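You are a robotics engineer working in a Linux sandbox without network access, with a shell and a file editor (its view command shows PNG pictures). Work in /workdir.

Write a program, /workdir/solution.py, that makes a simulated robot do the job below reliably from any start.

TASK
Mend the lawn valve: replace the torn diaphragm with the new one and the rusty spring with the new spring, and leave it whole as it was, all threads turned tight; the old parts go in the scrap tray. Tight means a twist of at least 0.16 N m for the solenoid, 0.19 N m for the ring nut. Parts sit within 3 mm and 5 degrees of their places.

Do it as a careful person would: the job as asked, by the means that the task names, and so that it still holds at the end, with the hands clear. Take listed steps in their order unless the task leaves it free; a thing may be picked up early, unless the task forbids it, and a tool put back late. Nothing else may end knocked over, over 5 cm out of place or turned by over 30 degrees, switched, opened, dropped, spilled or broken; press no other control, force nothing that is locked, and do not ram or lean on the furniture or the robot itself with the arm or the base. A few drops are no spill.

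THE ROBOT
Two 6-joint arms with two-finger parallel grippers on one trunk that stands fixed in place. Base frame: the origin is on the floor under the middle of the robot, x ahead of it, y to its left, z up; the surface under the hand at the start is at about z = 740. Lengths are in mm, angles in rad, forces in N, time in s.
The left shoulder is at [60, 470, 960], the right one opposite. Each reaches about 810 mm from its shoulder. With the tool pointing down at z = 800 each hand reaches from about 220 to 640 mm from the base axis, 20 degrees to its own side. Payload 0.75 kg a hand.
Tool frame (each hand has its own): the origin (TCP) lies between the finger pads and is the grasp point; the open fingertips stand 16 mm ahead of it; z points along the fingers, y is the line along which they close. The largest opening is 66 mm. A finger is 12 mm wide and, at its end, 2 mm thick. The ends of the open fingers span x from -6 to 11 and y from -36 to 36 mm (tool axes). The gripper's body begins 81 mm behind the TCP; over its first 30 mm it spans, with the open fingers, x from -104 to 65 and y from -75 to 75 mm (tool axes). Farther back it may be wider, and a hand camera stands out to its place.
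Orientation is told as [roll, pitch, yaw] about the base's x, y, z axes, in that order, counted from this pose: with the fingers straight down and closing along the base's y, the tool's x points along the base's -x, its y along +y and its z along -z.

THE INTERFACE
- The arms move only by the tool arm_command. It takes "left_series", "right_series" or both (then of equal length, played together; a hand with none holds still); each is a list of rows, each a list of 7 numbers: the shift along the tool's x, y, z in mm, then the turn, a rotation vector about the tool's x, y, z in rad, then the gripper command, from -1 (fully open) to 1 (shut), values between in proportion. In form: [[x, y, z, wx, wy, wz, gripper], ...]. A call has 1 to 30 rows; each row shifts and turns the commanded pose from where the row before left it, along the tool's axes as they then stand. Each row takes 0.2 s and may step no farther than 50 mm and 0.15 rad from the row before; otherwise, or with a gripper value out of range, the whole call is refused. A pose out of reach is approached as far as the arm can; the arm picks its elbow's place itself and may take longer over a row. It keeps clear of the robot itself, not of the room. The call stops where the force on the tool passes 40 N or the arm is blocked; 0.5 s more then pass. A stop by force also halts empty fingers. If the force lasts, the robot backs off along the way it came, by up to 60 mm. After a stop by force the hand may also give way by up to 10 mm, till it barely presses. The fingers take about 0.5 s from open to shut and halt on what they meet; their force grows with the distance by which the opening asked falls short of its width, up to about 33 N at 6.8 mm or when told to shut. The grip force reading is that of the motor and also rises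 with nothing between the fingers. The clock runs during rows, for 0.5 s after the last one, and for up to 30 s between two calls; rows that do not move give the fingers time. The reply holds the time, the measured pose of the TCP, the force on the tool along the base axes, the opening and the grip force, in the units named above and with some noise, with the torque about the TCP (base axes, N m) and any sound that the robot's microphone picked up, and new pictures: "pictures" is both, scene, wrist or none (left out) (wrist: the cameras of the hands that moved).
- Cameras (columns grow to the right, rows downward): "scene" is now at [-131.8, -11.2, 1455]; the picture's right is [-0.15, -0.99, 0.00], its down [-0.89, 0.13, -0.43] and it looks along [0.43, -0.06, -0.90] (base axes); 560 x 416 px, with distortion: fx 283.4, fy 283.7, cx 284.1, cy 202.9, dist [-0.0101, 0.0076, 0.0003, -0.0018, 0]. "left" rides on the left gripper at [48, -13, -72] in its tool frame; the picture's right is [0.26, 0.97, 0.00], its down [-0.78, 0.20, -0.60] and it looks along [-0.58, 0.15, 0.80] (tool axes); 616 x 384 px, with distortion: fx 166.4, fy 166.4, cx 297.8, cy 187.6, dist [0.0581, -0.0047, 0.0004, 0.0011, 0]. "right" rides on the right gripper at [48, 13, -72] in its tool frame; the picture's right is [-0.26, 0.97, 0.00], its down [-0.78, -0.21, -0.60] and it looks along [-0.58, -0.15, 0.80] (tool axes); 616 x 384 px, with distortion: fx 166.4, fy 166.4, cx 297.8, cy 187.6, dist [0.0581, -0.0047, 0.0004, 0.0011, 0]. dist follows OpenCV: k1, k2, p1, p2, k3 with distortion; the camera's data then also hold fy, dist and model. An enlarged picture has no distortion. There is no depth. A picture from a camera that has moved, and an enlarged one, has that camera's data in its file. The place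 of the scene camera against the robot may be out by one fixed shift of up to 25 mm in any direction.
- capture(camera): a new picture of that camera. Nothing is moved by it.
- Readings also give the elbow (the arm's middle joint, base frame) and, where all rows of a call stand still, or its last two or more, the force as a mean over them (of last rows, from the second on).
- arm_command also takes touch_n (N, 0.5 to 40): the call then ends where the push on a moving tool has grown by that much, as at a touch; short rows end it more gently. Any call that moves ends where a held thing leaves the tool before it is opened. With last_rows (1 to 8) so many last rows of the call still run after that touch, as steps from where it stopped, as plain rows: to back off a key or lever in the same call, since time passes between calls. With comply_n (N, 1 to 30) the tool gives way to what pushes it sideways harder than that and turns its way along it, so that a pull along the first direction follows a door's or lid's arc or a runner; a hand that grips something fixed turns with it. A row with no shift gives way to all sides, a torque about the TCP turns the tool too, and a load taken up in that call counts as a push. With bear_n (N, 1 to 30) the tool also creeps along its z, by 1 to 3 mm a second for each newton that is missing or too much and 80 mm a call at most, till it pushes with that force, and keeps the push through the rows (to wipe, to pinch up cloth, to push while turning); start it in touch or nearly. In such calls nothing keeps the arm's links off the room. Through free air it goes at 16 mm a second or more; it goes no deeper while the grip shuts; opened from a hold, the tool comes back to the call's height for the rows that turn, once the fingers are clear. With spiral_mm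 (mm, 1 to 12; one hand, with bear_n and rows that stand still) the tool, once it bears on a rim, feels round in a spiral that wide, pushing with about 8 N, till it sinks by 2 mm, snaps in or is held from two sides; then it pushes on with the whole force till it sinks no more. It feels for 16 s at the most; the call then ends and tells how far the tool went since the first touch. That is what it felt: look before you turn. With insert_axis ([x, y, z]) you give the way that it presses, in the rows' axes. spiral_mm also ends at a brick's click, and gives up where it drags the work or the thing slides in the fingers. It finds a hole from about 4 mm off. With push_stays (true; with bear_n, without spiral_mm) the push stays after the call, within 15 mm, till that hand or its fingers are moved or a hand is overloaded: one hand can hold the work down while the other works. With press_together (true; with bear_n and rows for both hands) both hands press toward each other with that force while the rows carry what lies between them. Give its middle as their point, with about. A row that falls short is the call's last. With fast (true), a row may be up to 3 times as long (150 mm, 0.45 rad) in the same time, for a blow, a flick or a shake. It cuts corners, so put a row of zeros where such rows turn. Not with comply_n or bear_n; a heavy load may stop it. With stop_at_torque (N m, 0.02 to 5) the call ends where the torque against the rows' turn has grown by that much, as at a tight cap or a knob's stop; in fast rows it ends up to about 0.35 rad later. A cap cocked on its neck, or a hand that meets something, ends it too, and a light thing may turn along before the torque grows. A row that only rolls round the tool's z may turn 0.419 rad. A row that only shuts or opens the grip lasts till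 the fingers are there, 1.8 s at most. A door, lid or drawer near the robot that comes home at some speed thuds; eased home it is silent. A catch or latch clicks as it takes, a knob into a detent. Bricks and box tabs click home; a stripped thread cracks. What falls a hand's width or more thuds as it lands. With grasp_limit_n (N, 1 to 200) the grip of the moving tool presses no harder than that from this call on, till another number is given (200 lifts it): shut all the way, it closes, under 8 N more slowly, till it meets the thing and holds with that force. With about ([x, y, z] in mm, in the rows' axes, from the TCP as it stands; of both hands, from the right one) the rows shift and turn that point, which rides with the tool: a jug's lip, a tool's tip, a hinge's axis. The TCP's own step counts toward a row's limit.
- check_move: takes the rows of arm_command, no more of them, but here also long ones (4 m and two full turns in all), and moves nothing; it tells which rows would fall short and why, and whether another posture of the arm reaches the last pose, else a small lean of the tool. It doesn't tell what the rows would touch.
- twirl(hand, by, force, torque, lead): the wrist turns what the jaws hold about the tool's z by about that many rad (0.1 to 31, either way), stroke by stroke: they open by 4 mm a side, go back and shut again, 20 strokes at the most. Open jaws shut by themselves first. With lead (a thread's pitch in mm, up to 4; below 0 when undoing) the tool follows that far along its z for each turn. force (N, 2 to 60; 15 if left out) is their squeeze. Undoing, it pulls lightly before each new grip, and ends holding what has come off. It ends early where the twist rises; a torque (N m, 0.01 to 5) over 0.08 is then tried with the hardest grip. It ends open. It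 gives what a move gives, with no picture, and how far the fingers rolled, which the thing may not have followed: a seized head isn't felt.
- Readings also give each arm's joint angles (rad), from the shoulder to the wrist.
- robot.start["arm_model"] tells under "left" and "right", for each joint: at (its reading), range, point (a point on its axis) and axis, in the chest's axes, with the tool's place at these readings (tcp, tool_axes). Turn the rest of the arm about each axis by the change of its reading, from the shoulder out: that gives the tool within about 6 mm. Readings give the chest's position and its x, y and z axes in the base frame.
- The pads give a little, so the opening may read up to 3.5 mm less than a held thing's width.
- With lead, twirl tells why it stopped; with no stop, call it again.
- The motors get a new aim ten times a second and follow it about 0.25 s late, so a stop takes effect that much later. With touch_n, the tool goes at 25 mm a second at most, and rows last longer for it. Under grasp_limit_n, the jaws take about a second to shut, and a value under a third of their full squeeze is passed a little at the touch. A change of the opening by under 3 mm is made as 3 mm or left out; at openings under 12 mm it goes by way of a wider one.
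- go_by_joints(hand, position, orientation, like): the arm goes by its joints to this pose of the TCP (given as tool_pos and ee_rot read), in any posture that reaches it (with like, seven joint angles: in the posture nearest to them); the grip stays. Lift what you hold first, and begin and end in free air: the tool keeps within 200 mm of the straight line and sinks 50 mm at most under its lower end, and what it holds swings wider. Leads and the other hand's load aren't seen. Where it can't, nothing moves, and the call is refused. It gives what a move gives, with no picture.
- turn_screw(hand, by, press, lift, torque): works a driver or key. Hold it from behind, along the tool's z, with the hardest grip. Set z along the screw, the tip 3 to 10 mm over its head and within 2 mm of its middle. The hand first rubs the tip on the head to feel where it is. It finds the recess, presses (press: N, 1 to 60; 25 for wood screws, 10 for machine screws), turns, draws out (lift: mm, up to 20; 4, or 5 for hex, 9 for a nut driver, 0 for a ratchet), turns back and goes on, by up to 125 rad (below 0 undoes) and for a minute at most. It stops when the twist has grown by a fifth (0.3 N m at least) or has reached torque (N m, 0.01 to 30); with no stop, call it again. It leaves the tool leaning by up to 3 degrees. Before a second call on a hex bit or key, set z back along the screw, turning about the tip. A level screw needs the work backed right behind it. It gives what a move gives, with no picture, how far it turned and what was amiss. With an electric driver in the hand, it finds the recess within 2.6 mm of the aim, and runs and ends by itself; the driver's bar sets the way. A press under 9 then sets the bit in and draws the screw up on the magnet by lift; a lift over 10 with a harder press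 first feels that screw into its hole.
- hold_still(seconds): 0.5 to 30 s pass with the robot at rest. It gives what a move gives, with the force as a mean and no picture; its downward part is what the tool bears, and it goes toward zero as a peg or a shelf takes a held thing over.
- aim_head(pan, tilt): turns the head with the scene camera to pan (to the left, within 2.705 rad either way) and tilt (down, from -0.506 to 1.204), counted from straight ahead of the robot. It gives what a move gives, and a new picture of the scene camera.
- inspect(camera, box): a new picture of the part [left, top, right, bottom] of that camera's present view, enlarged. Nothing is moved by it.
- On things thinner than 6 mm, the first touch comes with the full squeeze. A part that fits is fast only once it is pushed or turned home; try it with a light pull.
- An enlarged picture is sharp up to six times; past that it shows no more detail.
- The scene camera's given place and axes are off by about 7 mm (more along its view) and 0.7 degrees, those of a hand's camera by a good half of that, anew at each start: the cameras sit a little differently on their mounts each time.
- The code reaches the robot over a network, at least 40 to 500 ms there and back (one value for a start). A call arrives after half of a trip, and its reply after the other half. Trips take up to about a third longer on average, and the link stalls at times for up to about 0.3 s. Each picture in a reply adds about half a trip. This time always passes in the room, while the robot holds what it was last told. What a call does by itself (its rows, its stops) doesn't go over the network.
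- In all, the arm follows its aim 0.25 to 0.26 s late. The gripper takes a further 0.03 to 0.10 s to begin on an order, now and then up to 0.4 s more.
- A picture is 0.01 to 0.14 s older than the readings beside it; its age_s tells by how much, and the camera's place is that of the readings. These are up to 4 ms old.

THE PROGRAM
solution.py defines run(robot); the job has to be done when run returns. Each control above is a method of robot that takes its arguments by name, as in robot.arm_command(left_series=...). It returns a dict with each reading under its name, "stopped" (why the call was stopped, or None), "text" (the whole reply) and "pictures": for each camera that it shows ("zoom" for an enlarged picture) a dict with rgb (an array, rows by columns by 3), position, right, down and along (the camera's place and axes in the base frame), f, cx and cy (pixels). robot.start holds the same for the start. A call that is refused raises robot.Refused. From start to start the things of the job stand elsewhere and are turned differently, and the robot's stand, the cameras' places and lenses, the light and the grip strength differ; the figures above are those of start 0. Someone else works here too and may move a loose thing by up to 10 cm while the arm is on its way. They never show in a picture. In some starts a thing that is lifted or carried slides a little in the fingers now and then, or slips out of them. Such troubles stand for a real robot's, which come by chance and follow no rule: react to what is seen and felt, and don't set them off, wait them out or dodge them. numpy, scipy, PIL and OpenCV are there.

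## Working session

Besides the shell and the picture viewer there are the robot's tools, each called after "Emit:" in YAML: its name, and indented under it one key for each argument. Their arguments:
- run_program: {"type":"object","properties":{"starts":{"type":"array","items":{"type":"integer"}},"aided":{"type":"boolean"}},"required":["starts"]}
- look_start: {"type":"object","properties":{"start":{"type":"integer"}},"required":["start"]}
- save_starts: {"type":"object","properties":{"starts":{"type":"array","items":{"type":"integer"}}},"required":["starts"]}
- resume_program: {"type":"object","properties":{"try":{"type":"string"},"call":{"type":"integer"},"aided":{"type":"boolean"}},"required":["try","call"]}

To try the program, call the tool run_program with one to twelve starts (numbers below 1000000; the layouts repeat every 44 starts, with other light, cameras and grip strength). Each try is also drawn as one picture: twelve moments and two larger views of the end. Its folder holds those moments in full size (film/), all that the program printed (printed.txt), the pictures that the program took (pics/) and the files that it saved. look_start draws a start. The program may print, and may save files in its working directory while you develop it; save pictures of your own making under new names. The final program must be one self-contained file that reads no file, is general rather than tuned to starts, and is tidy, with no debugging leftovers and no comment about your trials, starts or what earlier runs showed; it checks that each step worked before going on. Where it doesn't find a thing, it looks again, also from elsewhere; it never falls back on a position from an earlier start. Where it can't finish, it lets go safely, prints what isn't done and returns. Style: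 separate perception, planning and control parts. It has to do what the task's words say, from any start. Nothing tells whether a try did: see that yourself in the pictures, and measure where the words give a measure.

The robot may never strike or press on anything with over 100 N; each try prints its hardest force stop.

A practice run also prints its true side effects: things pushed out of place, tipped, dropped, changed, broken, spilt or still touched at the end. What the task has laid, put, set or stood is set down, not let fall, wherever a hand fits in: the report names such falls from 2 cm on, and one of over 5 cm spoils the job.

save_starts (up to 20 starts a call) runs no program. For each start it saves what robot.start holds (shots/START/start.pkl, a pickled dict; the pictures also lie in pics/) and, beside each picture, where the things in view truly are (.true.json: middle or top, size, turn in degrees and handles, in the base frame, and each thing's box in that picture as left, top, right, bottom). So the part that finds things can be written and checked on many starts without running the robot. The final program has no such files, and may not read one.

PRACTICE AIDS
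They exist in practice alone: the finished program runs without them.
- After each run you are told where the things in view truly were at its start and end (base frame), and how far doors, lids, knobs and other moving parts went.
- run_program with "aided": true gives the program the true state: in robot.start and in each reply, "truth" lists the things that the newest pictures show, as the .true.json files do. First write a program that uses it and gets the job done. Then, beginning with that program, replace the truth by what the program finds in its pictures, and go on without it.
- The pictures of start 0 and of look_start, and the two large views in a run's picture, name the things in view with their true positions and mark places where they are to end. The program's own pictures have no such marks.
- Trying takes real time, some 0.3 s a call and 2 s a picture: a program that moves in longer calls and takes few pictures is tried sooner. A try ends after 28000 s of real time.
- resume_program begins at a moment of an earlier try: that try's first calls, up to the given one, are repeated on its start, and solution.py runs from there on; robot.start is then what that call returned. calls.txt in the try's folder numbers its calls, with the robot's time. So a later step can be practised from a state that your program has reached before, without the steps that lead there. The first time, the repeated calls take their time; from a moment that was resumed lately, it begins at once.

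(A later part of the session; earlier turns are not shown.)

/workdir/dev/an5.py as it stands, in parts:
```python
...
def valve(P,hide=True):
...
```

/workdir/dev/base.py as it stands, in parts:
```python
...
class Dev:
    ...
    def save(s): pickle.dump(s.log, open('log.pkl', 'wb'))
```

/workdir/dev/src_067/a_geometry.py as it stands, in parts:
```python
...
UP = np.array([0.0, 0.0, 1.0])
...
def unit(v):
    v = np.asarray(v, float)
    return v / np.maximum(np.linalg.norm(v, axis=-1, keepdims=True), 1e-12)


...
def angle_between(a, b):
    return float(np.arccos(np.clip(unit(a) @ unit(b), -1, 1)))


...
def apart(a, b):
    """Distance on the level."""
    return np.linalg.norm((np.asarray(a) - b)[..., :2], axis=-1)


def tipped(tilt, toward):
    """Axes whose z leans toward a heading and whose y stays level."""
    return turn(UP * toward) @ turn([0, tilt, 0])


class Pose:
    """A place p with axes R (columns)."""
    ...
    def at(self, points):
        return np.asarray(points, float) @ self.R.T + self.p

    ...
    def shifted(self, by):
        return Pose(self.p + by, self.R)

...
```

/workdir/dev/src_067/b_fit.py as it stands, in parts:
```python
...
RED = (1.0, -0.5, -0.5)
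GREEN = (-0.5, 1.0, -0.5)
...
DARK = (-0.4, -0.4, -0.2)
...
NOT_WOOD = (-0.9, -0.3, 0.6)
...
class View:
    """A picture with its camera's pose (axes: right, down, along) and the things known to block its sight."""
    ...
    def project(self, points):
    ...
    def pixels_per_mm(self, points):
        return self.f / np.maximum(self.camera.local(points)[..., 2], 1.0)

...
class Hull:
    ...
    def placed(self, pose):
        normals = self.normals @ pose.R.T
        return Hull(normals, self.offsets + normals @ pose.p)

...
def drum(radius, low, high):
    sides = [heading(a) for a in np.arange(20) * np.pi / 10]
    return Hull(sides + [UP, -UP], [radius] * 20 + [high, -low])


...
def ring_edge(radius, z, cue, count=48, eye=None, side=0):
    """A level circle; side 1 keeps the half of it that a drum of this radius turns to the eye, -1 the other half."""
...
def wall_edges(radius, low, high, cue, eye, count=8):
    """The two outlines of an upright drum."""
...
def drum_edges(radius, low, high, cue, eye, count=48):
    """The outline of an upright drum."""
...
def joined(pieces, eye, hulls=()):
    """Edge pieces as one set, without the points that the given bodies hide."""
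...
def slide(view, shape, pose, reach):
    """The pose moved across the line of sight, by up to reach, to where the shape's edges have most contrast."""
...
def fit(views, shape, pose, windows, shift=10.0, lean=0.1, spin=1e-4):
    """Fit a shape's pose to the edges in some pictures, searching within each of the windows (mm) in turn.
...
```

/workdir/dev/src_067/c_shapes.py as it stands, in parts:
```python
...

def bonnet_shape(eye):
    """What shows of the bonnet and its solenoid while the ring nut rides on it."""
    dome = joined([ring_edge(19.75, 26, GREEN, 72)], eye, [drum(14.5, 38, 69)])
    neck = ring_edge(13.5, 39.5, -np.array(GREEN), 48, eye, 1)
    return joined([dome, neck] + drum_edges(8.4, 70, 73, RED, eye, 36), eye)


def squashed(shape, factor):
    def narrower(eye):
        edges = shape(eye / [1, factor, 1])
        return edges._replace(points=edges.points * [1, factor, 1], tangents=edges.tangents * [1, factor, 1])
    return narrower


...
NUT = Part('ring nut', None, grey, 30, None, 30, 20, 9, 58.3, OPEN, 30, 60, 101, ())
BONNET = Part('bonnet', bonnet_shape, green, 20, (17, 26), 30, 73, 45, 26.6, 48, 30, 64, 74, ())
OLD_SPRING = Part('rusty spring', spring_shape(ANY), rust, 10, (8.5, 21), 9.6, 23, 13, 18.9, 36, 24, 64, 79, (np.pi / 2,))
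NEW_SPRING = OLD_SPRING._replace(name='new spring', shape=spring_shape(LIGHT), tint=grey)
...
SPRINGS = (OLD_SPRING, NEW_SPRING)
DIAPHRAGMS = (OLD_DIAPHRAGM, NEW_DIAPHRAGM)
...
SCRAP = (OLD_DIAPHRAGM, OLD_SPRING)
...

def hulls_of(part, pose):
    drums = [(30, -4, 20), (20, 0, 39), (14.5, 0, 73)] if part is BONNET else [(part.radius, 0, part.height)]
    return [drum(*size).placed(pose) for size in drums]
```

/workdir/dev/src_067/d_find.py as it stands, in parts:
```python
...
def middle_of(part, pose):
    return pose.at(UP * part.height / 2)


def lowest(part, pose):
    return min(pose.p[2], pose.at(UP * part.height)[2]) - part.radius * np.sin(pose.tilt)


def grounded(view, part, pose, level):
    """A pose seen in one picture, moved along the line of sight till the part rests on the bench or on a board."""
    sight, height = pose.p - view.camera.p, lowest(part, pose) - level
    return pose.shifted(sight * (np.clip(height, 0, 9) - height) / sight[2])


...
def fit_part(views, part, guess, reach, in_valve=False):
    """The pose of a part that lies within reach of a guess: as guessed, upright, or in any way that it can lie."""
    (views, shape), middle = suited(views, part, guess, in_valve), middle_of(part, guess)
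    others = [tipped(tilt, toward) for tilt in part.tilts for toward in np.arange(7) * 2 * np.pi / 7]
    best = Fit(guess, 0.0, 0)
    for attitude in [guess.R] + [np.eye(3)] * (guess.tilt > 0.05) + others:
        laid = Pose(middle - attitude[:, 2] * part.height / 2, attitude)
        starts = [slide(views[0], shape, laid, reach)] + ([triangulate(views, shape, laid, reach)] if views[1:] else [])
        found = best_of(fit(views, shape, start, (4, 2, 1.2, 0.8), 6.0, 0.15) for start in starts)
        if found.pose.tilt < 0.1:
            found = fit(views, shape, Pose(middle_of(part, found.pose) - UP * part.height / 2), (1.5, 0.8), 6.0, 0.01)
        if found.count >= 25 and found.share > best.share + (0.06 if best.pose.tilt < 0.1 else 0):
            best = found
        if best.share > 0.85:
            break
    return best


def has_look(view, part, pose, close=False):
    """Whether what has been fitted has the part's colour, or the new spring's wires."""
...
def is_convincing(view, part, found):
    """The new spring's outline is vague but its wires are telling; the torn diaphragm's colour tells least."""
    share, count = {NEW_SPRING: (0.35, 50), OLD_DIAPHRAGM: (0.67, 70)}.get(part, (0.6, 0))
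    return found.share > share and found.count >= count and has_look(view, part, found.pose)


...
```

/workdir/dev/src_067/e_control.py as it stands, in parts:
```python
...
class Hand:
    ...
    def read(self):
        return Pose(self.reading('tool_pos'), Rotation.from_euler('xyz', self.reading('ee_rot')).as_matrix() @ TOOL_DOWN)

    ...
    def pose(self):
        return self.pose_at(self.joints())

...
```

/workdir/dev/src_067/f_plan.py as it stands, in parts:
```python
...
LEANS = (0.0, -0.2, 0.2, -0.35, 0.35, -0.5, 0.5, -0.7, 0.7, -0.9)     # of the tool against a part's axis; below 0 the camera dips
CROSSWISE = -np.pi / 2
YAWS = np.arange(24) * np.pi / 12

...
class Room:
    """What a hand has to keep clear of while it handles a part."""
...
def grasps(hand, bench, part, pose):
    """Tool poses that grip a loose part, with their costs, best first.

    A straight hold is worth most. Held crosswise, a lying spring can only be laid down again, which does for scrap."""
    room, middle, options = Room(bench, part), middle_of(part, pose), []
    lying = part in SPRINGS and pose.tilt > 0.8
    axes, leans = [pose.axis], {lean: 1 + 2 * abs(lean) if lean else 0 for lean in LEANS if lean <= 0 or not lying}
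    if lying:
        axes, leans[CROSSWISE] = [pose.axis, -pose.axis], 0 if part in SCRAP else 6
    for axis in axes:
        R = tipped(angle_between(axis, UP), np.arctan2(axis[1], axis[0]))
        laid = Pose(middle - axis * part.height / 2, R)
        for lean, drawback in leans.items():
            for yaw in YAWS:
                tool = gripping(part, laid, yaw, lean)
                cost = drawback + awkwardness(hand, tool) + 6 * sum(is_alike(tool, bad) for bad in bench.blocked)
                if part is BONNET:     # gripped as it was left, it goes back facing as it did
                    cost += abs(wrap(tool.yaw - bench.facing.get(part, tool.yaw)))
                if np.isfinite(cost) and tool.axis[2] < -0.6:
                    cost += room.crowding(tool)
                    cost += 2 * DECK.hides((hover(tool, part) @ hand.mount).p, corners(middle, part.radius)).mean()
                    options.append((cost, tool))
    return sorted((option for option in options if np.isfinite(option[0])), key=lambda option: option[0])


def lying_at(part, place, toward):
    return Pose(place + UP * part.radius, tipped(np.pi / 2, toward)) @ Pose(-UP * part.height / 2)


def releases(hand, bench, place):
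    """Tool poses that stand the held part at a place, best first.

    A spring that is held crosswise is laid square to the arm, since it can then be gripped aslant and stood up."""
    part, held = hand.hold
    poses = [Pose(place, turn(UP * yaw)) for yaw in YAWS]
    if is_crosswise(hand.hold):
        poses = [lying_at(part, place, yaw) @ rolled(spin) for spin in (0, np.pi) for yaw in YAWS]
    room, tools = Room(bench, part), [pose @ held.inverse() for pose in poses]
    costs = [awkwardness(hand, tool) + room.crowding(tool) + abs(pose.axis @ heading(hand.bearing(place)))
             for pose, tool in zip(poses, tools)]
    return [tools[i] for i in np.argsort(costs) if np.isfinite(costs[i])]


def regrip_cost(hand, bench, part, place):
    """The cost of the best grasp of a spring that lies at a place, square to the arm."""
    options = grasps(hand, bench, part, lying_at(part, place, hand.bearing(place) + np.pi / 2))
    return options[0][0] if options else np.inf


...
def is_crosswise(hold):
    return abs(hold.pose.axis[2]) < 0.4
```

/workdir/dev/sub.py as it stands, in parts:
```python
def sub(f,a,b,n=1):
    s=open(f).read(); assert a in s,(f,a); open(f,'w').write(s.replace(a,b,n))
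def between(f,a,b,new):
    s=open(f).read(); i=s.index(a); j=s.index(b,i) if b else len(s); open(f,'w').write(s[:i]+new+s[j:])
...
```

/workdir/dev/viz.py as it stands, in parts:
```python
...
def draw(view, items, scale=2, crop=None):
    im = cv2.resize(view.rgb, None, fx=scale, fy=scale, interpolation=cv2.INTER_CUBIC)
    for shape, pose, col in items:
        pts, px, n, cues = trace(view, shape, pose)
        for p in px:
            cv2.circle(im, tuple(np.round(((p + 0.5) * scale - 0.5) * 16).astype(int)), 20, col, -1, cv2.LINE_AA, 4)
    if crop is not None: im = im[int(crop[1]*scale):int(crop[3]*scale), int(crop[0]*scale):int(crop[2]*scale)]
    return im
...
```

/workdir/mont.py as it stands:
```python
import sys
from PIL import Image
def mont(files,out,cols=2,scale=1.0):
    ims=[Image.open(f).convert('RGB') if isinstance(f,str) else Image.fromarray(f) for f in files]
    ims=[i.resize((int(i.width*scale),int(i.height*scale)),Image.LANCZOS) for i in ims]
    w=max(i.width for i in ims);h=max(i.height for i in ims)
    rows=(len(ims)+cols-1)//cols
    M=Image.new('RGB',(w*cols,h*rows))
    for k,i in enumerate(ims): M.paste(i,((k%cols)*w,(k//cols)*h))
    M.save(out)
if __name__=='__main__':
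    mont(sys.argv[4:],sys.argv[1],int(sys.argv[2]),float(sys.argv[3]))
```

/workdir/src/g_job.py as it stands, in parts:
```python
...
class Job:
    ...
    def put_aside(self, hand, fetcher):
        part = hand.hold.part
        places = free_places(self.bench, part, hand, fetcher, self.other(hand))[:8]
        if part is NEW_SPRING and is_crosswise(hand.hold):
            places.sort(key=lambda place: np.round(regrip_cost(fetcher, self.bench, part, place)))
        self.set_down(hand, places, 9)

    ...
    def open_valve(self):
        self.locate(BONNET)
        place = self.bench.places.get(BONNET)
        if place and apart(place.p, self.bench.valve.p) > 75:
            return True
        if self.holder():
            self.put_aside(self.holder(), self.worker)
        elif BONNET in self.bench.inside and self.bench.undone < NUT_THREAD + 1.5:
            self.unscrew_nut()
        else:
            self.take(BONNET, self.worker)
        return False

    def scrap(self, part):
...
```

View /workdir/view/m516.png

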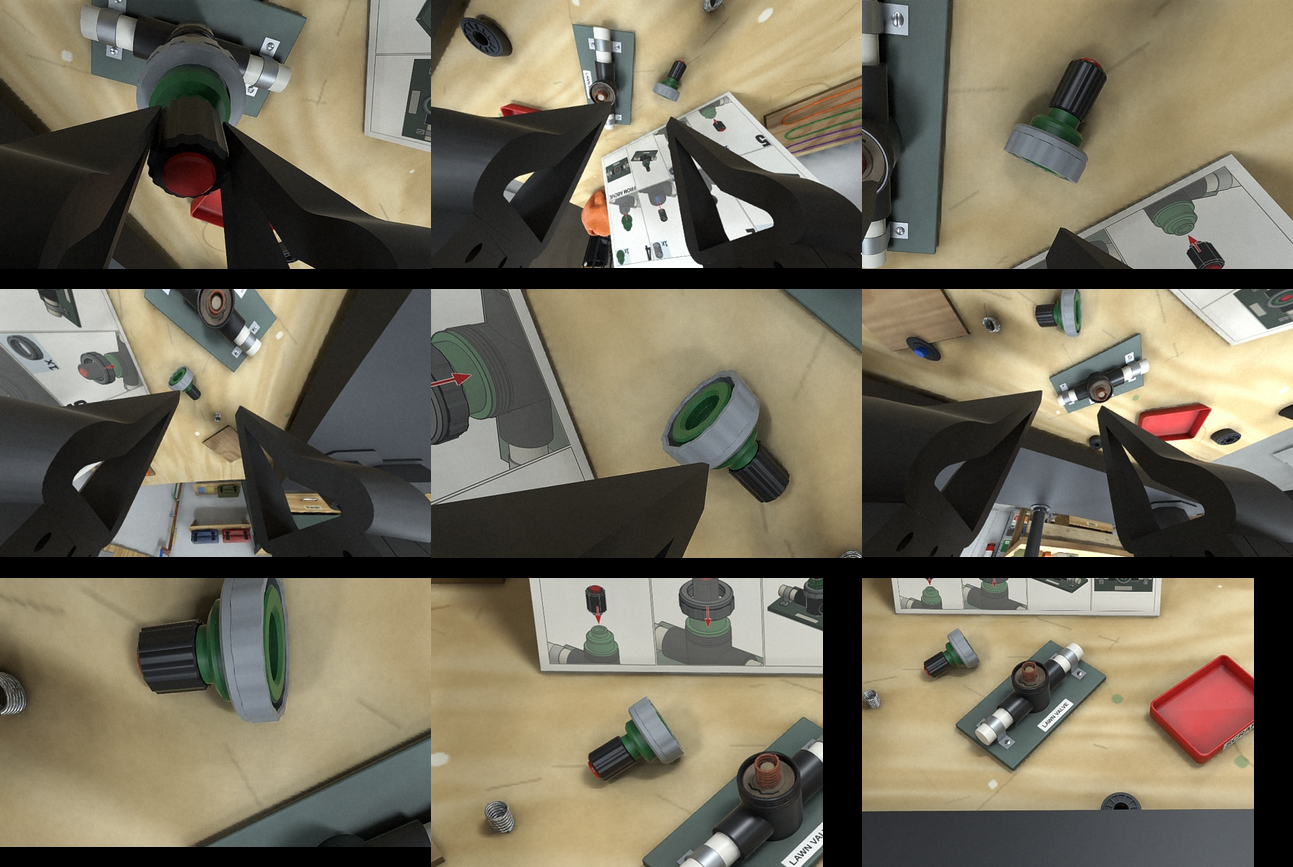

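```bash
cd /workdir; sed -n '1,/^def fit(/p' src/b_fit.py; sed -n '/^def slide/,$p' src/b_fit.py
```

```text
# ======================================================================== perception: pictures and edge fitting

# Colour weights whose sum falls where an edge is crossed outward; ANY takes whatever contrast there is.
RED = (1.0, -0.5, -0.5)
GREEN = (-0.5, 1.0, -0.5)
BLUE = (-0.5, -0.5, 1.0)
DARK = (-0.4, -0.4, -0.2)
LIGHT = (0.3, 0.4, 0.3)
NOT_WOOD = (-0.9, -0.3, 0.6)
ANY = (0.0, 0.0, 0.0)

Edges = namedtuple('Edges', 'points tangents outward cues')
Fit = namedtuple('Fit', 'pose share count')


class View:
    """A picture with its camera's pose (axes: right, down, along) and the things known to block its sight."""

    def __init__(self, picture, camera=None, gains=1.0):
        self.raw = np.ascontiguousarray(picture['rgb'], np.float32)
        self.balance(gains)
        self.camera = camera or camera_pose(picture)
        self.f = picture['f']
        self.matrix = np.array([[self.f, 0, picture['cx']], [0, picture.get('fy', self.f), picture['cy']], [0, 0, 1.0]])
        self.dist = np.array(picture.get('dist', np.zeros(5)), float)
        self.size = np.array(self.rgb.shape[1::-1])
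        self.blockers = []

    def balance(self, gains):
        self.rgb = self.raw * np.float32(gains)
        self.smooth = cv2.GaussianBlur(self.rgb, (0, 0), 0.9)

    def in_axes_of(self, pose):
        view, back = copy.copy(self), pose.inverse()
        view.camera, view.blockers = back @ self.camera, [hull.placed(back) for hull in self.blockers]
        return view

    def hues(self):
        """The view without its light and shade, so that the edge of a shadow does not show."""
        view, light = copy.copy(self), self.smooth.mean(2, keepdims=True)
        view.smooth = 270 * (self.smooth - light) / (light + 40)
        return view

    def wires(self, place):
        """The view, showing light wherever it has the fine stripes that a coil of bright wire at this place makes."""
        scale = min(float(self.pixels_per_mm(place)), 20.0)
        grey = np.log(cv2.GaussianBlur(self.rgb.mean(2), (0, 0), max(0.7, 0.15 * scale)) + 15)
        slope = np.hypot(cv2.Sobel(grey, -1, 1, 0), cv2.Sobel(grey, -1, 0, 1)) * scale / 8
        slope = cv2.morphologyEx(slope, cv2.MORPH_CLOSE, disc(scale))
        slope = cv2.morphologyEx(slope, cv2.MORPH_OPEN, disc(1.25 * scale))
        view = copy.copy(self)
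        view.smooth = cv2.GaussianBlur(np.dstack([255 * np.tanh((slope / 0.28) ** 2)] * 3), (0, 0), 1.2)
        return view

    def glints(self, place):
        """The view, with the dark gaps filled between the bright wires of a coil at this place."""
        scale = min(float(self.pixels_per_mm(place)), 20.0)
        light = cv2.morphologyEx(self.rgb.min(2), cv2.MORPH_CLOSE, disc(scale))
        view = copy.copy(self)
        view.smooth = cv2.GaussianBlur(np.dstack([light] * 3), (0, 0), 1.2)
        return view

    def around(self, place, *radii):
        """The pixels of circles round a place that face the camera."""
        ring = np.array([self.camera.R @ heading(a) for a in np.arange(24) * np.pi / 12])
        return self.project(place + np.vstack([radius * ring for radius in radii]))

    def project(self, points):
        local = self.camera.local(points)
        xy = local[..., :2] / np.maximum(local[..., 2:], 1e-3)
        if self.dist.any():
            k1, k2, p1, p2, _ = self.dist
            x, y = xy[..., 0], xy[..., 1]
            r2 = np.minimum(x * x + y * y, 6.0)
            gain = 1 + k1 * r2 + k2 * r2 * r2
            xy = np.stack([x * gain + 2 * p1 * x * y + p2 * (r2 + 2 * x * x),
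                           y * gain + 2 * p2 * x * y + p1 * (r2 + 2 * y * y)], -1)
        return xy * self.matrix[[0, 1], [0, 1]] + self.matrix[:2, 2]

    def pixels_per_mm(self, points):
        return self.f / np.maximum(self.camera.local(points)[..., 2], 1.0)

    def sees(self, points, border=3):
        pixels = self.project(points)
        clear = (pixels > border).all(-1) & (pixels < self.size - 1 - border).all(-1)
        clear &= self.camera.local(points)[..., 2] > 10
        for blocker in self.blockers:
            clear &= ~blocker.hides(self.camera.p, points)
        return clear

    def sample(self, pixels, image=None):
        flat = np.asarray(pixels, np.float32).reshape(-1, 2)
        padded = np.resize(flat, ((len(flat) + 255) // 256, 256, 2))
        values = cv2.remap(self.smooth if image is None else image, padded, None, cv2.INTER_LINEAR,
                           borderMode=cv2.BORDER_REPLICATE)
        tail = values.shape[2:]
        return values.reshape((-1,) + tail)[:len(flat)].reshape(np.shape(pixels)[:-1] + tail)


def disc(radius):
    return cv2.getStructuringElement(cv2.MORPH_ELLIPSE, (2 * max(int(radius), 1) + 1,) * 2)


def camera_pose(picture):
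    u, _, v = np.linalg.svd(np.array([picture['right'], picture['down'], picture['along']], float).T)
    return Pose(picture['position'], u @ v)


class Hull:
    """A convex body, n . x <= d for each face, that hides what lies behind it."""

    def __init__(self, normals, offsets):
        self.normals, self.offsets = np.array(normals, float), np.array(offsets, float)

    def placed(self, pose):
        normals = self.normals @ pose.R.T
        return Hull(normals, self.offsets + normals @ pose.p)

    def gap(self, points):
        return float((points @ self.normals.T - self.offsets).max(-1).min())

    def hides(self, eye, points):
        rate = (np.asarray(points) - eye) @ self.normals.T
        rate = np.where(np.abs(rate) < 1e-9, 1e-9, rate)
        cut = (self.offsets - self.normals @ eye) / rate
        enter = np.where(rate < 0, cut, 0).max(-1).clip(min=0)
        leave = np.where(rate > 0, cut, 1).min(-1).clip(max=1)
        return enter < leave


def drum(radius, low, high):
    sides = [heading(a) for a in np.arange(20) * np.pi / 10]
    return Hull(sides + [UP, -UP], [radius] * 20 + [high, -low])


def block(low, high):
    return Hull(np.vstack([np.eye(3), -np.eye(3)]), np.r_[high, -np.array(low, float)])


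def line_edge(a, b, outward, cue, count):
    a, b = np.array(a, float), np.array(b, float)
    points = a + np.outer((np.arange(count) + 0.5) / count, b - a)
    return Edges(points, *(np.tile(v, (count, 1)) for v in (unit(b - a), np.array(outward, float), cue)))


def ring_edge(radius, z, cue, count=48, eye=None, side=0):
    """A level circle; side 1 keeps the half of it that a drum of this radius turns to the eye, -1 the other half."""
    angles = (np.arange(count) + 0.5) * 2 * np.pi / count
    radial = np.stack([np.cos(angles), np.sin(angles), 0 * angles], 1)
    if side:
        radial = radial[side * (radial @ eye - radius) > 0]
    return Edges(radial * radius + UP * z, np.cross(UP, radial), radial, np.tile(cue, (len(radial), 1)))


def wall_edges(radius, low, high, cue, eye, count=8):
    """The two outlines of an upright drum."""
    spread = np.arccos(min(radius / max(norm(eye[:2]), 1e-6), 1.0))
    if spread < 0.3:
        return []
    sides = [heading(np.arctan2(eye[1], eye[0]) + s * spread) for s in (-1, 1)]
    return [line_edge(n * radius + UP * low, n * radius + UP * high, n, cue, count) for n in sides]


def drum_edges(radius, low, high, cue, eye, count=48):
    """The outline of an upright drum."""
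    pieces = wall_edges(radius, low, high, cue, eye, count // 6)
    for z, end in ((low, -1), (high, 1)):
        ring = ring_edge(radius, z, cue, count, eye, -1 if end * (eye[2] - z) > 0 else 1)
        pieces.append(ring._replace(outward=ring.outward + end * UP))
    return pieces


def joined(pieces, eye, hulls=()):
    """Edge pieces as one set, without the points that the given bodies hide."""
    edges = Edges(*(np.concatenate(column) for column in zip(*pieces)))
    keep = np.ones(len(edges.points), bool)
    for hull in hulls:
        keep &= ~hull.hides(eye, edges.points)
    return Edges(*(column[keep] for column in edges))


def trace(view, shape, pose):
    """The shape's visible edge points (in its own axes) with their pixels, outward picture normals and cues."""
    edges = shape(pose.local(view.camera.p))
    edges = Edges(*(column[view.sees(pose.at(edges.points))] for column in edges))
    pixels = view.project(pose.at(edges.points))
    along = unit(view.project(pose.at(edges.points + 0.1 * edges.tangents)) - pixels)
    normals = np.stack([along[:, 1], -along[:, 0]], 1)
    outward = view.project(pose.at(edges.points + 0.1 * edges.outward)) - pixels
    normals *= np.where((normals * outward).sum(1) < 0, -1, 1)[:, None]
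    return edges.points, pixels, normals, edges.cues


def contrast(step, cues):
    """How well a colour step (inside minus outside) answers its cue."""
    signed = (step * cues).sum(-1)
    return np.where(np.any(cues != 0, -1), signed, 0.6 * np.linalg.norm(step, axis=-1))


def find_edges(view, pixels, normals, cues, reach):
    """For each point, the offset along its normal (within reach, px) of the best edge, and that edge's strength."""
    half = int(np.ceil(reach.max())) + 2
    offsets = np.arange(-half, half + 1.0)
    line = pixels[:, None] + offsets[:, None] * normals[:, None]
    beside = 1.2 * normals[:, None, ::-1] * [1, -1]
    profile = (view.sample(line) + view.sample(line + beside) + view.sample(line - beside)) / 3
    strength = contrast(profile[:, :-2] - profile[:, 2:], cues[:, None])
    before, here, after = strength[:, :-2], strength[:, 1:-1], strength[:, 2:]
    offsets = offsets[2:-2]
    peak = (here >= before) & (here > after) & (here > 0) & (np.abs(offsets) <= reach[:, None])
    score = np.where(peak, np.sqrt(here.clip(min=0)) * np.exp(-0.7 * (offsets / reach[:, None]) ** 2), 0)
    rows, best = np.arange(len(pixels)), score.argmax(1)
    bend = (before - 2 * here + after)[rows, best].clip(max=-1e-6)
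    fine = (0.5 * (before - after)[rows, best] / bend).clip(-0.5, 0.5)
    return offsets[best] + fine, np.where(score[rows, best] > 0, here[rows, best], 0)


def slide(view, shape, pose, reach):
    """The pose moved across the line of sight, by up to reach, to where the shape's edges have most contrast."""
    points, pixels, normals, cues = trace(view, shape, pose)
    if len(points) < 8:
        return pose
    middle = pose.at(points.mean(0))
    scale = float(view.pixels_per_mm(middle))
    stride = max(1.5, reach * scale / 14)
    grid = np.arange(-14, 15)[np.abs(np.arange(-14, 15)) * stride <= reach * scale + 1] * stride
    shifts = np.stack(np.meshgrid(grid, grid), -1).reshape(-1, 2)
    image = cv2.GaussianBlur(view.smooth, (0, 0), 0.5 * stride)
    moved = pixels + shifts[:, None]
    step = view.sample(moved - stride * normals, image) - view.sample(moved + stride * normals, image)
    score = np.tanh(contrast(step, cues) / 40).mean(1)
    best = shifts[np.argmax(score - 0.03 * np.linalg.norm(shifts, axis=1) / (reach * scale))]
    return pose.shifted(view.camera.R[:, :2] @ best / scale)


def triangulate(views, shape, pose, reach):
    """The pose moved to where the lines of sight meet on which each of the pictures shows the shape best."""
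    for within in (reach, reach / 3):
        places = [slide(view, shape, pose, within).p for view in views]
        sights = [unit(place - view.camera.p) for view, place in zip(views, places)]
        across = [np.eye(3) - np.outer(sight, sight) for sight in sights]
        miss = sum(weight @ (place - pose.p) for weight, place in zip(across, places))
        pose = pose.shifted(np.linalg.solve(sum(across) + 0.01 * np.eye(3), miss))
    return pose


def fit(views, shape, pose, windows, shift=10.0, lean=0.1, spin=1e-4):
def slide(view, shape, pose, reach):
    """The pose moved across the line of sight, by up to reach, to where the shape's edges have most contrast."""
    points, pixels, normals, cues = trace(view, shape, pose)
    if len(points) < 8:
        return pose
    middle = pose.at(points.mean(0))
    scale = float(view.pixels_per_mm(middle))
    stride = max(1.5, reach * scale / 14)
    grid = np.arange(-14, 15)[np.abs(np.arange(-14, 15)) * stride <= reach * scale + 1] * stride
    shifts = np.stack(np.meshgrid(grid, grid), -1).reshape(-1, 2)
    image = cv2.GaussianBlur(view.smooth, (0, 0), 0.5 * stride)
    moved = pixels + shifts[:, None]
    step = view.sample(moved - stride * normals, image) - view.sample(moved + stride * normals, image)
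    score = np.tanh(contrast(step, cues) / 40).mean(1)
    best = shifts[np.argmax(score - 0.03 * np.linalg.norm(shifts, axis=1) / (reach * scale))]
    return pose.shifted(view.camera.R[:, :2] @ best / scale)


def triangulate(views, shape, pose, reach):
    """The pose moved to where the lines of sight meet on which each of the pictures shows the shape best."""
    for within in (reach, reach / 3):
        places = [slide(view, shape, pose, within).p for view in views]
        sights = [unit(place - view.camera.p) for view, place in zip(views, places)]
        across = [np.eye(3) - np.outer(sight, sight) for sight in sights]
        miss = sum(weight @ (place - pose.p) for weight, place in zip(across, places))
        pose = pose.shifted(np.linalg.solve(sum(across) + 0.01 * np.eye(3), miss))
    return pose


def fit(views, shape, pose, windows, shift=10.0, lean=0.1, spin=1e-4):
    """Fit a shape's pose to the edges in some pictures, searching within each of the windows (mm) in turn.

    shift, lean and spin tell how well the given pose is known. The share is that of edge points which agree."""
    prior = 1 / np.r_[np.broadcast_to(shift, 3), np.broadcast_to(lean, 2), spin]
    first, state = pose, np.zeros(6)

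    def moved(s):
        return Pose(first.p + s[:3], first.R @ turn(s[3:]))

    def misses(s):
        at = moved(s).at
        return np.concatenate([((view.project(at(points)) - found) * normals).sum(1) for view, points, found, normals in sights])

    share, count = 0.0, 0
    for window in windows:
        sights, measures = [], []
        for view in views:
            points, pixels, normals, cues = trace(view, shape, moved(state))
            if len(points) >= 8:
                scale = view.pixels_per_mm(moved(state).at(points))
                reach = (window * scale).clip(2.5, 60)
                offset, strength = find_edges(view, pixels, normals, cues, reach)
                sights.append((view, points, pixels + offset[:, None] * normals, normals))
                measures.append([scale, reach, (strength / 12).clip(0, 1) * (strength > 3)])
        if not sights:
            return Fit(moved(state), 0.0, 0)
        scale, reach, trust = np.hstack(measures)
        for spread in (1.0, 0.6, 0.35, 0.2, 0.2):
            miss = misses(state)
            slope = np.stack([(misses(state + d) - miss) / d.sum() for d in np.diag([0.01] * 3 + [1e-4] * 3)], 1)
            weight = trust / (1 + (miss / np.maximum(spread * reach, 0.7)) ** 2) ** 2
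            normal = slope.T @ (slope * weight[:, None]) + np.diag(prior ** 2)
            state = state - np.linalg.solve(normal, slope.T @ (weight * miss) + prior ** 2 * state)
        agree = (np.abs(misses(state)) < np.maximum(1.2, max(0.5, 0.65 * window) * scale)) & (trust > 0)
        share, count = float(agree.mean()), len(agree)
    return Fit(moved(state), share, count)
```

```bash
cd /workdir && sed -n 1,99p dev/dbg.py | cut -c1-260; cat dev/viz.py | head -40
```

```text
# ---- development hooks
import pickle as _pk, os as _os, time as _time, traceback as _tb
from PIL import Image as _Im
np.set_printoptions(precision=1, suppress=True, linewidth=200)
class DBG: n=0; real=0; link=None; job=None; T={}; keep=True; depth=0; handled=set()
def say(*a):
    with open('log.txt','a') as f: print('[%4d %4.0f]'%(DBG.n, DBG.link.readings['time'] if DBG.link else 0)+' '*DBG.depth, *a, file=f)
_call=Link.call
def _c(self,name,**kw):
    DBG.link=self; DBG.n+=1
    DBG.real+=name!='check_move'
    try: r=_call(self,name,**kw)
    except Exception as e: say('REFUSED',name,str(e)[:200]); raise
    if r.get('stopped'): say('STOPPED',name,r['stopped'])
    for l in r.get('text','').split('\n'):
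        if 'heard' in l: say('SOUND',l)
    if name=='check_move' and 'every row is in reach' not in r: say('check_move:',r['text'][r['text'].find('('):][:70].replace('\n',' '))
    for t in r.get('truth',[]) or []:
        if 'centre' in t:
            k=t['name']
            if k in ('diffuser','orange plug','orange lead'): continue
            o=DBG.T.get(k); job=DBG.job
            if o and job and job.bench and norm(np.subtract(o['centre'],t['centre'])[:2])>6 and k not in DBG.handled and k not in ('solenoid','ring nut'): say('MOVED',k,o['centre'],t['centre'],'last seen at',o['n'])
            DBG.handled.discard(k); t=dict(t,n=DBG.n); DBG.T[k]=t
    if DBG.job and DBG.job.holder(): DBG.handled.add({'bonnet':'valve bonnet'}.get(DBG.job.holder().hold.part.name,DBG.job.holder().hold.part.name))
    return r
Link.call=_c
def T(name):
    t=DBG.T.get({'bonnet':'valve bonnet','valve':'lawn valve body'}.get(name,name))
    return 'T%s y%s t%s'%([int(x) for x in t['centre']],t.get('yaw'),t.get('tilt')) if t else ''
def tl(axis): return np.degrees(turn_vector(swing(UP,axis))[:2])
def state(h,tag=''):
    p=h.pose(); say(tag,h.side,p.p,'tilt',tl(-p.axis),'w',h.width,h.reading('grip_force'),'F',np.array(h.reading('contact_force')),'M',h.reading('moment'),'lag',((h.aim-h.joints())*1000).round().astype(int),'q6 %.2f'%h.joints()[5])
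def keep(view,name,items=(),scale=1):
    if not DBG.keep: return
    im=view.rgb.clip(0,255).astype(np.uint8); plain=im.copy()
    for shape,pose in items:
        for p in trace(view,shape,pose)[1]: cv2.circle(im,tuple(np.round(p*16).astype(int)),14,(255,0,255),-1,cv2.LINE_AA,4)
    name=name.replace(' ','_'); k=0
    while _os.path.exists(f'z_{DBG.n:04d}_{name}{k}.jpg'): k+=1
    _Im.fromarray(im).save(f'z_{DBG.n:04d}_{name}{k}.jpg',quality=88)
    _pk.dump(dict(rgb=cv2.imencode('.jpg',plain,[1,95])[1],cam=(view.camera.p,view.camera.R),K=view.matrix,dist=view.dist,tool=(view.tool.p,view.tool.R) if hasattr(view,'tool') else None,blockers=[(b.normals,b.offsets) for b in view.blockers],poses=[(p.p,p.R) 
def _wrapf(name,after):
    f=globals()[name]
    def g(*a,**k):
        r=f(*a,**k); after(r,*a,**k); return r
    globals()[name]=g
def _fp(r,views,part,guess,reach,*a):
    say('fit_part',part.name,len(views),middle_of(part,r.pose),'d',middle_of(part,r.pose)-middle_of(part,guess),'tilt',tl(r.pose.axis),'share %.2f'%r.share,r.count,T(part.name))
    for v in views: keep(v,part.name,[(part.shape,r.pose),(part.shape,guess)][:1])
def _fh(r,view,part,held,width):
    say('fit_held',part.name,'pinch',r.pose.at(UP*part.pinch),'d',r.pose.at(UP*part.pinch)-held.at(UP*part.pinch),'lean %.1f was %.1f'%tuple(np.degrees(np.arctan2(p.axis[0],-p.axis[2])) for p in (r.pose,held)),'share %.2f'%r.share,r.count,'w',width,T(part.name
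    keep(view,'held_'+part.name,[(squashed(part.shape,(width+.9)/STEM_WIDTH) if part in DIAPHRAGMS else part.shape,view.tool@r.pose)])
def _fl(r,view,guess,reach):
    say('plate',r.pose.p,'d',(r.pose.p-guess.p)[:2],'yaw %.1f'%np.degrees(r.pose.yaw),'share %.2f'%r.share,r.count,T('valve'))
    if r.share<0.75: keep(view,'plate',[(plate_shape,r.pose)])
def _fw(r,view,guess):
    say('whole',r.pose.p,'tilt',tl(r.pose.axis),'share %.2f'%r.share,T('valve'))
    if r.share<0.75: keep(view,'whole',[(whole_valve_shape,r.pose)])
def _pl(r,bench,part,*h):
    say('places',part.name,[p[:2].astype(int).tolist() for p in r[:4]])
    im=np.dstack([bench.bare*200]*3).astype(np.uint8)
    for k,p in enumerate(r[:4]): cv2.circle(im,(int((p[1]+760)/4),int((p[0]-120)/4)),6-k,(255,0,0),-1)
    _Im.fromarray(im[::-1,::-1]).save(f'z_{DBG.n:04d}_places.png')
_wrapf('fit_part',_fp); _wrapf('fit_held',_fh); _wrapf('fit_plate',_fl); _wrapf('fit_whole_valve',_fw); _wrapf('free_places',_pl)
def _wrapm(cls,name,after=None,quiet=False):
    f=getattr(cls,name)
    def g(self,*a,**k):
        if not quiet: say('>',name,*[getattr(x,'name',getattr(x,'side','')) for x in a])
        n=DBG.n; DBG.depth+=not quiet
        try: r=f(self,*a,**k)
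        except Trouble as e:
            if not getattr(e,'said',0): e.said=1; say('TROUBLE in',name,e)
            raise
        finally: DBG.depth-=not quiet
        if after: after(self,r,DBG.n-n,*a,**k)
        return r
    setattr(cls,name,g)
for _n in ('find_in_valve','find_tray','find_valve','introduce','take_out','insert','pick','set_down','unscrew_nut','seat_nut_anew','lookouts'): _wrapm(Job,_n)
def _fs(r,views,part,seat):
    say('seated',part.name,'miss',middle_of(part,r.pose)-middle_of(part,seat),'t%.0f share %.2f'%(np.degrees(r.pose.tilt),r.share),r.count,'look',has_look(views[0],part,r.pose,True),T(part.name),T('valve'))
    for v in views: keep(v,'seated_'+part.name,[(STEMS.get(part,part.shape),r.pose)])
_wrapf('fit_in_valve',_fs)
_wrapf('white_balance',lambda r,views,p: say('gains %.2f %.2f %.2f'%tuple(r)))
_wrapm(Hand,'screw_home',lambda s,r,n,*a: say('screw_home',r,n,'calls Mz',s.reading('moment')[2],'w',s.width,'q6 %.2f'%s.aim[5],'undone before %.2f'%DBG.job.bench.undone),True)
_wrapm(Job,'screw_down_nut',lambda s,r,n: say('nut down, undone %.2f'%s.bench.undone),True)
_wrapm(Job,'sight_worker',lambda s,r,n: say('sighted',s.bench.valve.p,'twist',np.degrees(s.worker.twist),'mount',s.worker.mount.p,np.degrees(turn_vector(s.worker.mount.R@s.worker.nominal_mount.R.T)),'dist %.0f'%apart(s.worker.shoulder,s.bench.valve.p)),True)
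_wrapm(Job,'squeeze',lambda s,r,n,h,*a,**k: state(h,'gripped'),True)
_wrapm(Job,'best_grasp',lambda s,r,n,h,part,o: say('grasp',h.side,r and (r.p,'tilt',tl(-r.axis),'roll %.1f'%wrap(r.yaw-h.down(r.p).yaw)),'cost %.2f'%o[0][0],n,'checks'),True)
_wrapm(Hand,'lower',lambda s,r,n,pose,point,**k: (say('lowered short %.1f in %d calls, off'%(r,n),(s.pose().at(point)-pose.at(point))[:2]),state(s)),True)
_wrapm(Hand,'draw',lambda s,r,n,by,pt: state(s,'drawn by %s in %d'%(by,n)),True)
_wrapm(Hand,'settle',lambda s,r,n,*a,**k: n>8 and say('settle took',n),True)
def snapshot(job,tag):
    nm=lambda p:p.name; P=lambda p:p and (p.p,p.R); b=job.bench
    st=dict(hands=[dict(twist=h.twist,shift=h.shift,mount=P(h.mount),aim=h.aim,way=h.way,opening=h.opening,bias=h.camera_bias,gains=h.gains,hold=h.hold and (h.hold.part.name,P(h.hold.pose))) for h in job.hands],
      out=[h.side for h in job.out],worker=job.worker.side,head=(job.head.shift,job.head.picture),hgains=job.head.gains,valve=P(b.valve),tray=P(b.tray),inside=[p.name for p in b.inside],places={k.name:P(v) for k,v in b.places.items()},hints={k.name:v for k,v i
    _pk.dump(st,open(f'stash_{tag}.pkl','wb')); say('=== stash',tag,'at call',DBG.n)
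from PIL import Image
import pickle, sys, os
np.set_printoptions(precision=2, suppress=True, linewidth=170)
def draw(view, items, scale=2, crop=None):
    im = cv2.resize(view.rgb, None, fx=scale, fy=scale, interpolation=cv2.INTER_CUBIC)
    for shape, pose, col in items:
        pts, px, n, cues = trace(view, shape, pose)
        for p in px:
            cv2.circle(im, tuple(np.round(((p + 0.5) * scale - 0.5) * 16).astype(int)), 20, col, -1, cv2.LINE_AA, 4)
    if crop is not None: im = im[int(crop[1]*scale):int(crop[3]*scale), int(crop[0]*scale):int(crop[2]*scale)]
    return im
def tiles(ims, out, cols=2, scale=1.0):
    sys.path.insert(0, '/workdir'); from mont import mont
    mont(ims, out, cols, scale)
def rot_of(rpy): return Rotation.from_euler('xyz', rpy).as_matrix() @ TOOL_DOWN
```

```bash
cd /workdir && cat > dev/o516.py <<'EOF'
import sys, json, pickle, numpy as np, os
from PIL import Image
src=''.join(open('/workdir/src/'+f).read() for f in sorted(os.listdir('/workdir/src')) if f.endswith('.py'))
exec(src); exec(open('/workdir/dev/viz.py').read())
def load(n,kind='zoom',run='067_start516'):
    p=json.load(open(f'/workdir/runs/{run}/pics/{n:03d}_{kind}.json')); p['rgb']=np.array(Image.open(f'/workdir/runs/{run}/pics/{n:03d}_{kind}.png').convert('RGB')); return View(p)
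ax=unit([-16,27,-8.]); R=tipped(angle_between(ax,UP),np.arctan2(ax[1],ax[0])); TRUE=Pose(np.array([462,181,766.])-19*ax,R)
def centre_guess(v,z=760):
    c=v.camera; d=c.R@np.array([*((v.size/2-v.matrix[:2,2])/v.matrix[0,0]),1]); return c.p+d*(z-c.p[2])/d[2]
if __name__=='__main__':
    def side(eye):
        hulls=[drum(29,1,18),drum(13,30,69),drum(19,18,25)]
        return joined(drum_edges(30,-0.5,19.5,NOT_WOOD,eye,60)+drum_edges(14,40,70,DARK,eye,60),eye,hulls)
    ims=[]
    for n in (178,183,188,197):
        v=load(n); s=slide(v,side,TRUE,30); f=fit([v],side,s,(6,4,2,1.2,0.8),10,0.15)
        print(n,f.pose.p,f.pose.axis,np.degrees(f.pose.tilt),f.share,f.count)
        extra=lambda eye: joined([ring_edge(19.75,26,GREEN,48),ring_edge(8.4,73,GREEN,24),ring_edge(14,33,GREEN,48)],eye)
        c=v.project(middle_of(BONNET,f.pose)); r=55*v.pixels_per_mm(f.pose.p)
        crop=np.r_[np.maximum(c-r,0),np.minimum(c+r,v.size)]
        ims.append(Image.fromarray(draw(v,[(side,f.pose,(255,0,255)),(extra,f.pose,(0,255,255))],2.2,crop).clip(0,255).astype(np.uint8)))
    for k,im in enumerate(ims): im.save(f'/tmp/o{k}.png')
    os.system('cd /workdir; python3 mont.py view/o516.png 2 0.9 /tmp/o[0-3].png')
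EOF
python3 dev/o516.py
```

```text
178 [471.27 162.52 772.82] [-0.55  0.79 -0.28] 106.5182234565707 0.5955882352941176 136
183 [471.84 163.61 771.96] [-0.54  0.78 -0.31] 108.32400213309374 0.7720588235294118 136
188 [470.22 163.57 772.82] [-0.53  0.79 -0.32] 108.83888899053443 0.7368421052631579 114
197 [476.38 183.15 767.01] [-0.45  0.85 -0.29] 106.70435329225327 0.6788321167883211 137
```

View /workdir/view/o516.png

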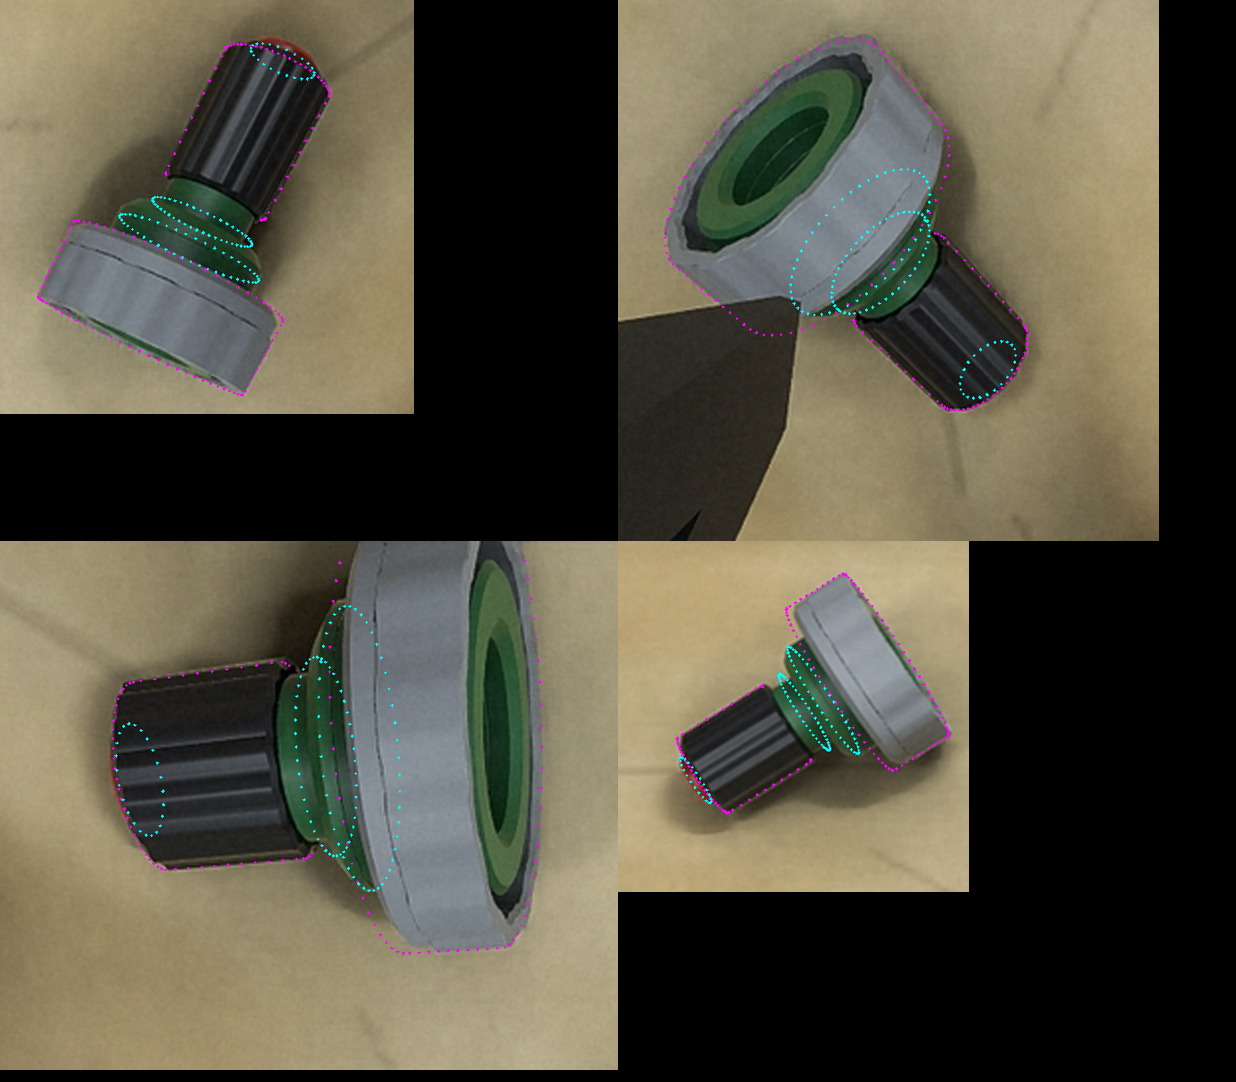

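```bash
cd /workdir && cat > /tmp/ed.py <<'EOF'
exec(open('/workdir/dev/sub.py').read())
between(C,'def bonnet_shape(eye):','def squashed(','''def bonnet_top(eye):
    dome = joined([ring_edge(19.75, 26, GREEN, 72)], eye, [drum(14.5, 38, 69)])
    neck = ring_edge(13.5, 39.5, -np.array(GREEN), 48, eye, 1)
    return joined([dome, neck] + drum_edges(8.4, 70, 73, RED, eye, 36), eye)


def bonnet_side(eye):
    pieces = drum_edges(13.9, 40, 70, DARK, eye, 72) + wall_edges(29.7, 1, 15, NOT_WOOD, eye, 10)
    pieces += wall_edges(11.6, 34, 39, GREEN, eye, 4) + wall_edges(19.75, 21, 26, GREEN, eye, 4)
    return joined(pieces, eye, [drum(28.5, 0, 18), drum(18.5, 18, 26), drum(11, 26, 69)])


def bonnet_shape(eye):
    """What shows of the bonnet and its solenoid while the ring nut rides loosely on it."""
    return bonnet_top(eye) if angle_between(eye - UP * 45, UP) < 1.05 else bonnet_side(eye)


''')
sub(C,"26.6, 48, 30, 64, 74, ())","26.6, 48, 30, 64, 74, (1.86,))")
between(C,'def hulls_of(',None,'''def drums_of(part):
    """Radius, bottom and top of the drums that make up a part."""
    return [(30, -4, 20), (20, 0, 39), (14.5, 0, 73)] if part is BONNET else [(part.radius, 0, part.height)]


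def hulls_of(part, pose):
    return [drum(*size).placed(pose) for size in drums_of(part)]
''')
sub(D,"    return min(pose.p[2], pose.at(UP * part.height)[2]) - part.radius * np.sin(pose.tilt)",
"    return min(pose.at(UP * max(z, 0))[2] - radius * np.sin(pose.tilt) for radius, *ends in drums_of(part) for z in ends)")
sub(D,"    others = [tipped(tilt, toward) for tilt in part.tilts for toward in np.arange(7) * 2 * np.pi / 7]",
"""    headings = np.linspace(0, 2 * np.pi, max(7, part.height // 3), endpoint=False)
    others = [tipped(tilt, toward) for tilt in part.tilts for toward in headings]""")
between(F,'    A straight hold is worth most.','    for axis in axes:','''    A straight hold is worth most. Held aslant, a part that lay on its side can be stood up; held crosswise, it can only
    be laid down again, which does for scrap."""
    room, middle, options = Room(bench, part), middle_of(part, pose), []
    lying = part not in DIAPHRAGMS and pose.tilt > 0.8
    axes = [pose.axis, -pose.axis] if lying and part in SPRINGS else [pose.axis]
    leans = {lean: 1 + 2 * abs(lean) if lean else 0 for lean in LEANS if lean <= 0 or not lying}
    if lying:
        leans[CROSSWISE] = 0 if part in SCRAP else 6
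    if lying and part is BONNET:
        leans[STEEP_LEAN] = 3
''')
sub(F,"CROSSWISE = -np.pi / 2\n","STEEP_LEAN = -1.05     # only the bonnet is tall enough to be stood up with it\nCROSSWISE = -np.pi / 2\n")
sub(F,"                if part is BONNET:     # gripped","                if part is BONNET and not lying:     # gripped")
sub(F,"    return Pose(place + UP * part.radius, tipped(np.pi / 2, toward)) @ Pose(-UP * part.height / 2)",
"""    pose = Pose(place, tipped(part.tilts[0], toward)) @ Pose(-UP * part.height / 2)
    return pose.shifted(UP * (place[2] - lowest(part, pose)))""")
sub(F,"    A spring that is held crosswise is laid square","    A part that is held crosswise is laid square")
sub(F,"best grasp of a spring that lies","best grasp of a part that lies")
sub(G,"if part is NEW_SPRING and is_crosswise(hand.hold):","if part not in SCRAP and is_crosswise(hand.hold):")
sub(G,"if place and apart(place.p, self.bench.valve.p) > 75:","if place and place.tilt < 0.4 and apart(place.p, self.bench.valve.p) > 75:")
EOF
python3 /tmp/ed.py && sed -n '/^def releases/,/^def regrip/p' src/f_plan.py && cat > /tmp/t.py <<'EOF'
import time
exec(open('/workdir/dev/o516.py').read().split("if __name__")[0])
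import glob
ims=[]
for f in sorted(glob.glob('/workdir/runs/067_start516/pics/*_zoom.png')):
    n=int(f[-12:-9])
    if not 176<n<320: continue
    v=load(n); g=Pose(centre_guess(v,740+36.5)-UP*36.5)
    t=time.time(); r=fit_part([v],BONNET,g,18); pose=grounded(v,BONNET,r.pose,740); ok=is_convincing(v,BONNET,r)
    near=apart(middle_of(BONNET,pose),middle_of(BONNET,TRUE))
    if ok or near<45 or r.share>0.55: print(n,'OK' if ok else '  ','off %.0f'%near,'axis err %.0f'%np.degrees(angle_between(pose.axis,TRUE.axis)),'share %.2f'%r.share,r.count,'look',has_look(v,BONNET,r.pose),'%.1fs'%(time.time()-t))
EOF
python3 /tmp/t.py
```

```text
def releases(hand, bench, place):
    """Tool poses that stand the held part at a place, best first.

    A part that is held crosswise is laid square to the arm, since it can then be gripped aslant and stood up."""
    part, held = hand.hold
    poses = [Pose(place, turn(UP * yaw)) for yaw in YAWS]
    if is_crosswise(hand.hold):
        poses = [lying_at(part, place, yaw) @ rolled(spin) for spin in (0, np.pi) for yaw in YAWS]
    room, tools = Room(bench, part), [pose @ held.inverse() for pose in poses]
    costs = [awkwardness(hand, tool) + room.crowding(tool) + abs(pose.axis @ heading(hand.bearing(place)))
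             for pose, tool in zip(poses, tools)]
    return [tools[i] for i in np.argsort(costs) if np.isfinite(costs[i])]


def regrip_cost(hand, bench, part, place):
178 OK off 6 axis err 9 share 0.83 106 look True 0.4s
188    off 21 axis err 42 share 0.32 102 look False 0.4s
197    off 11 axis err 101 share 0.48 61 look True 0.4s
199    off 186 axis err 99 share 0.70 53 look False 0.4s
204 OK off 45 axis err 127 share 0.75 44 look True 0.4s
218    off 39 axis err 85 share 0.36 53 look False 0.4s
234    off 41 axis err 84 share 0.41 108 look False 0.4s
238 OK off 10 axis err 10 share 0.78 102 look True 0.4s
244    off 37 axis err 96 share 0.50 102 look False 0.4s
251 OK off 33 axis err 5 share 0.66 124 look True 0.4s
282    off 40 axis err 84 share 0.48 52 look True 0.4s
313    off 64 axis err 62 share 0.57 46 look True 0.4s
314    off 21 axis err 84 share 0.36 77 look True 0.4s
```

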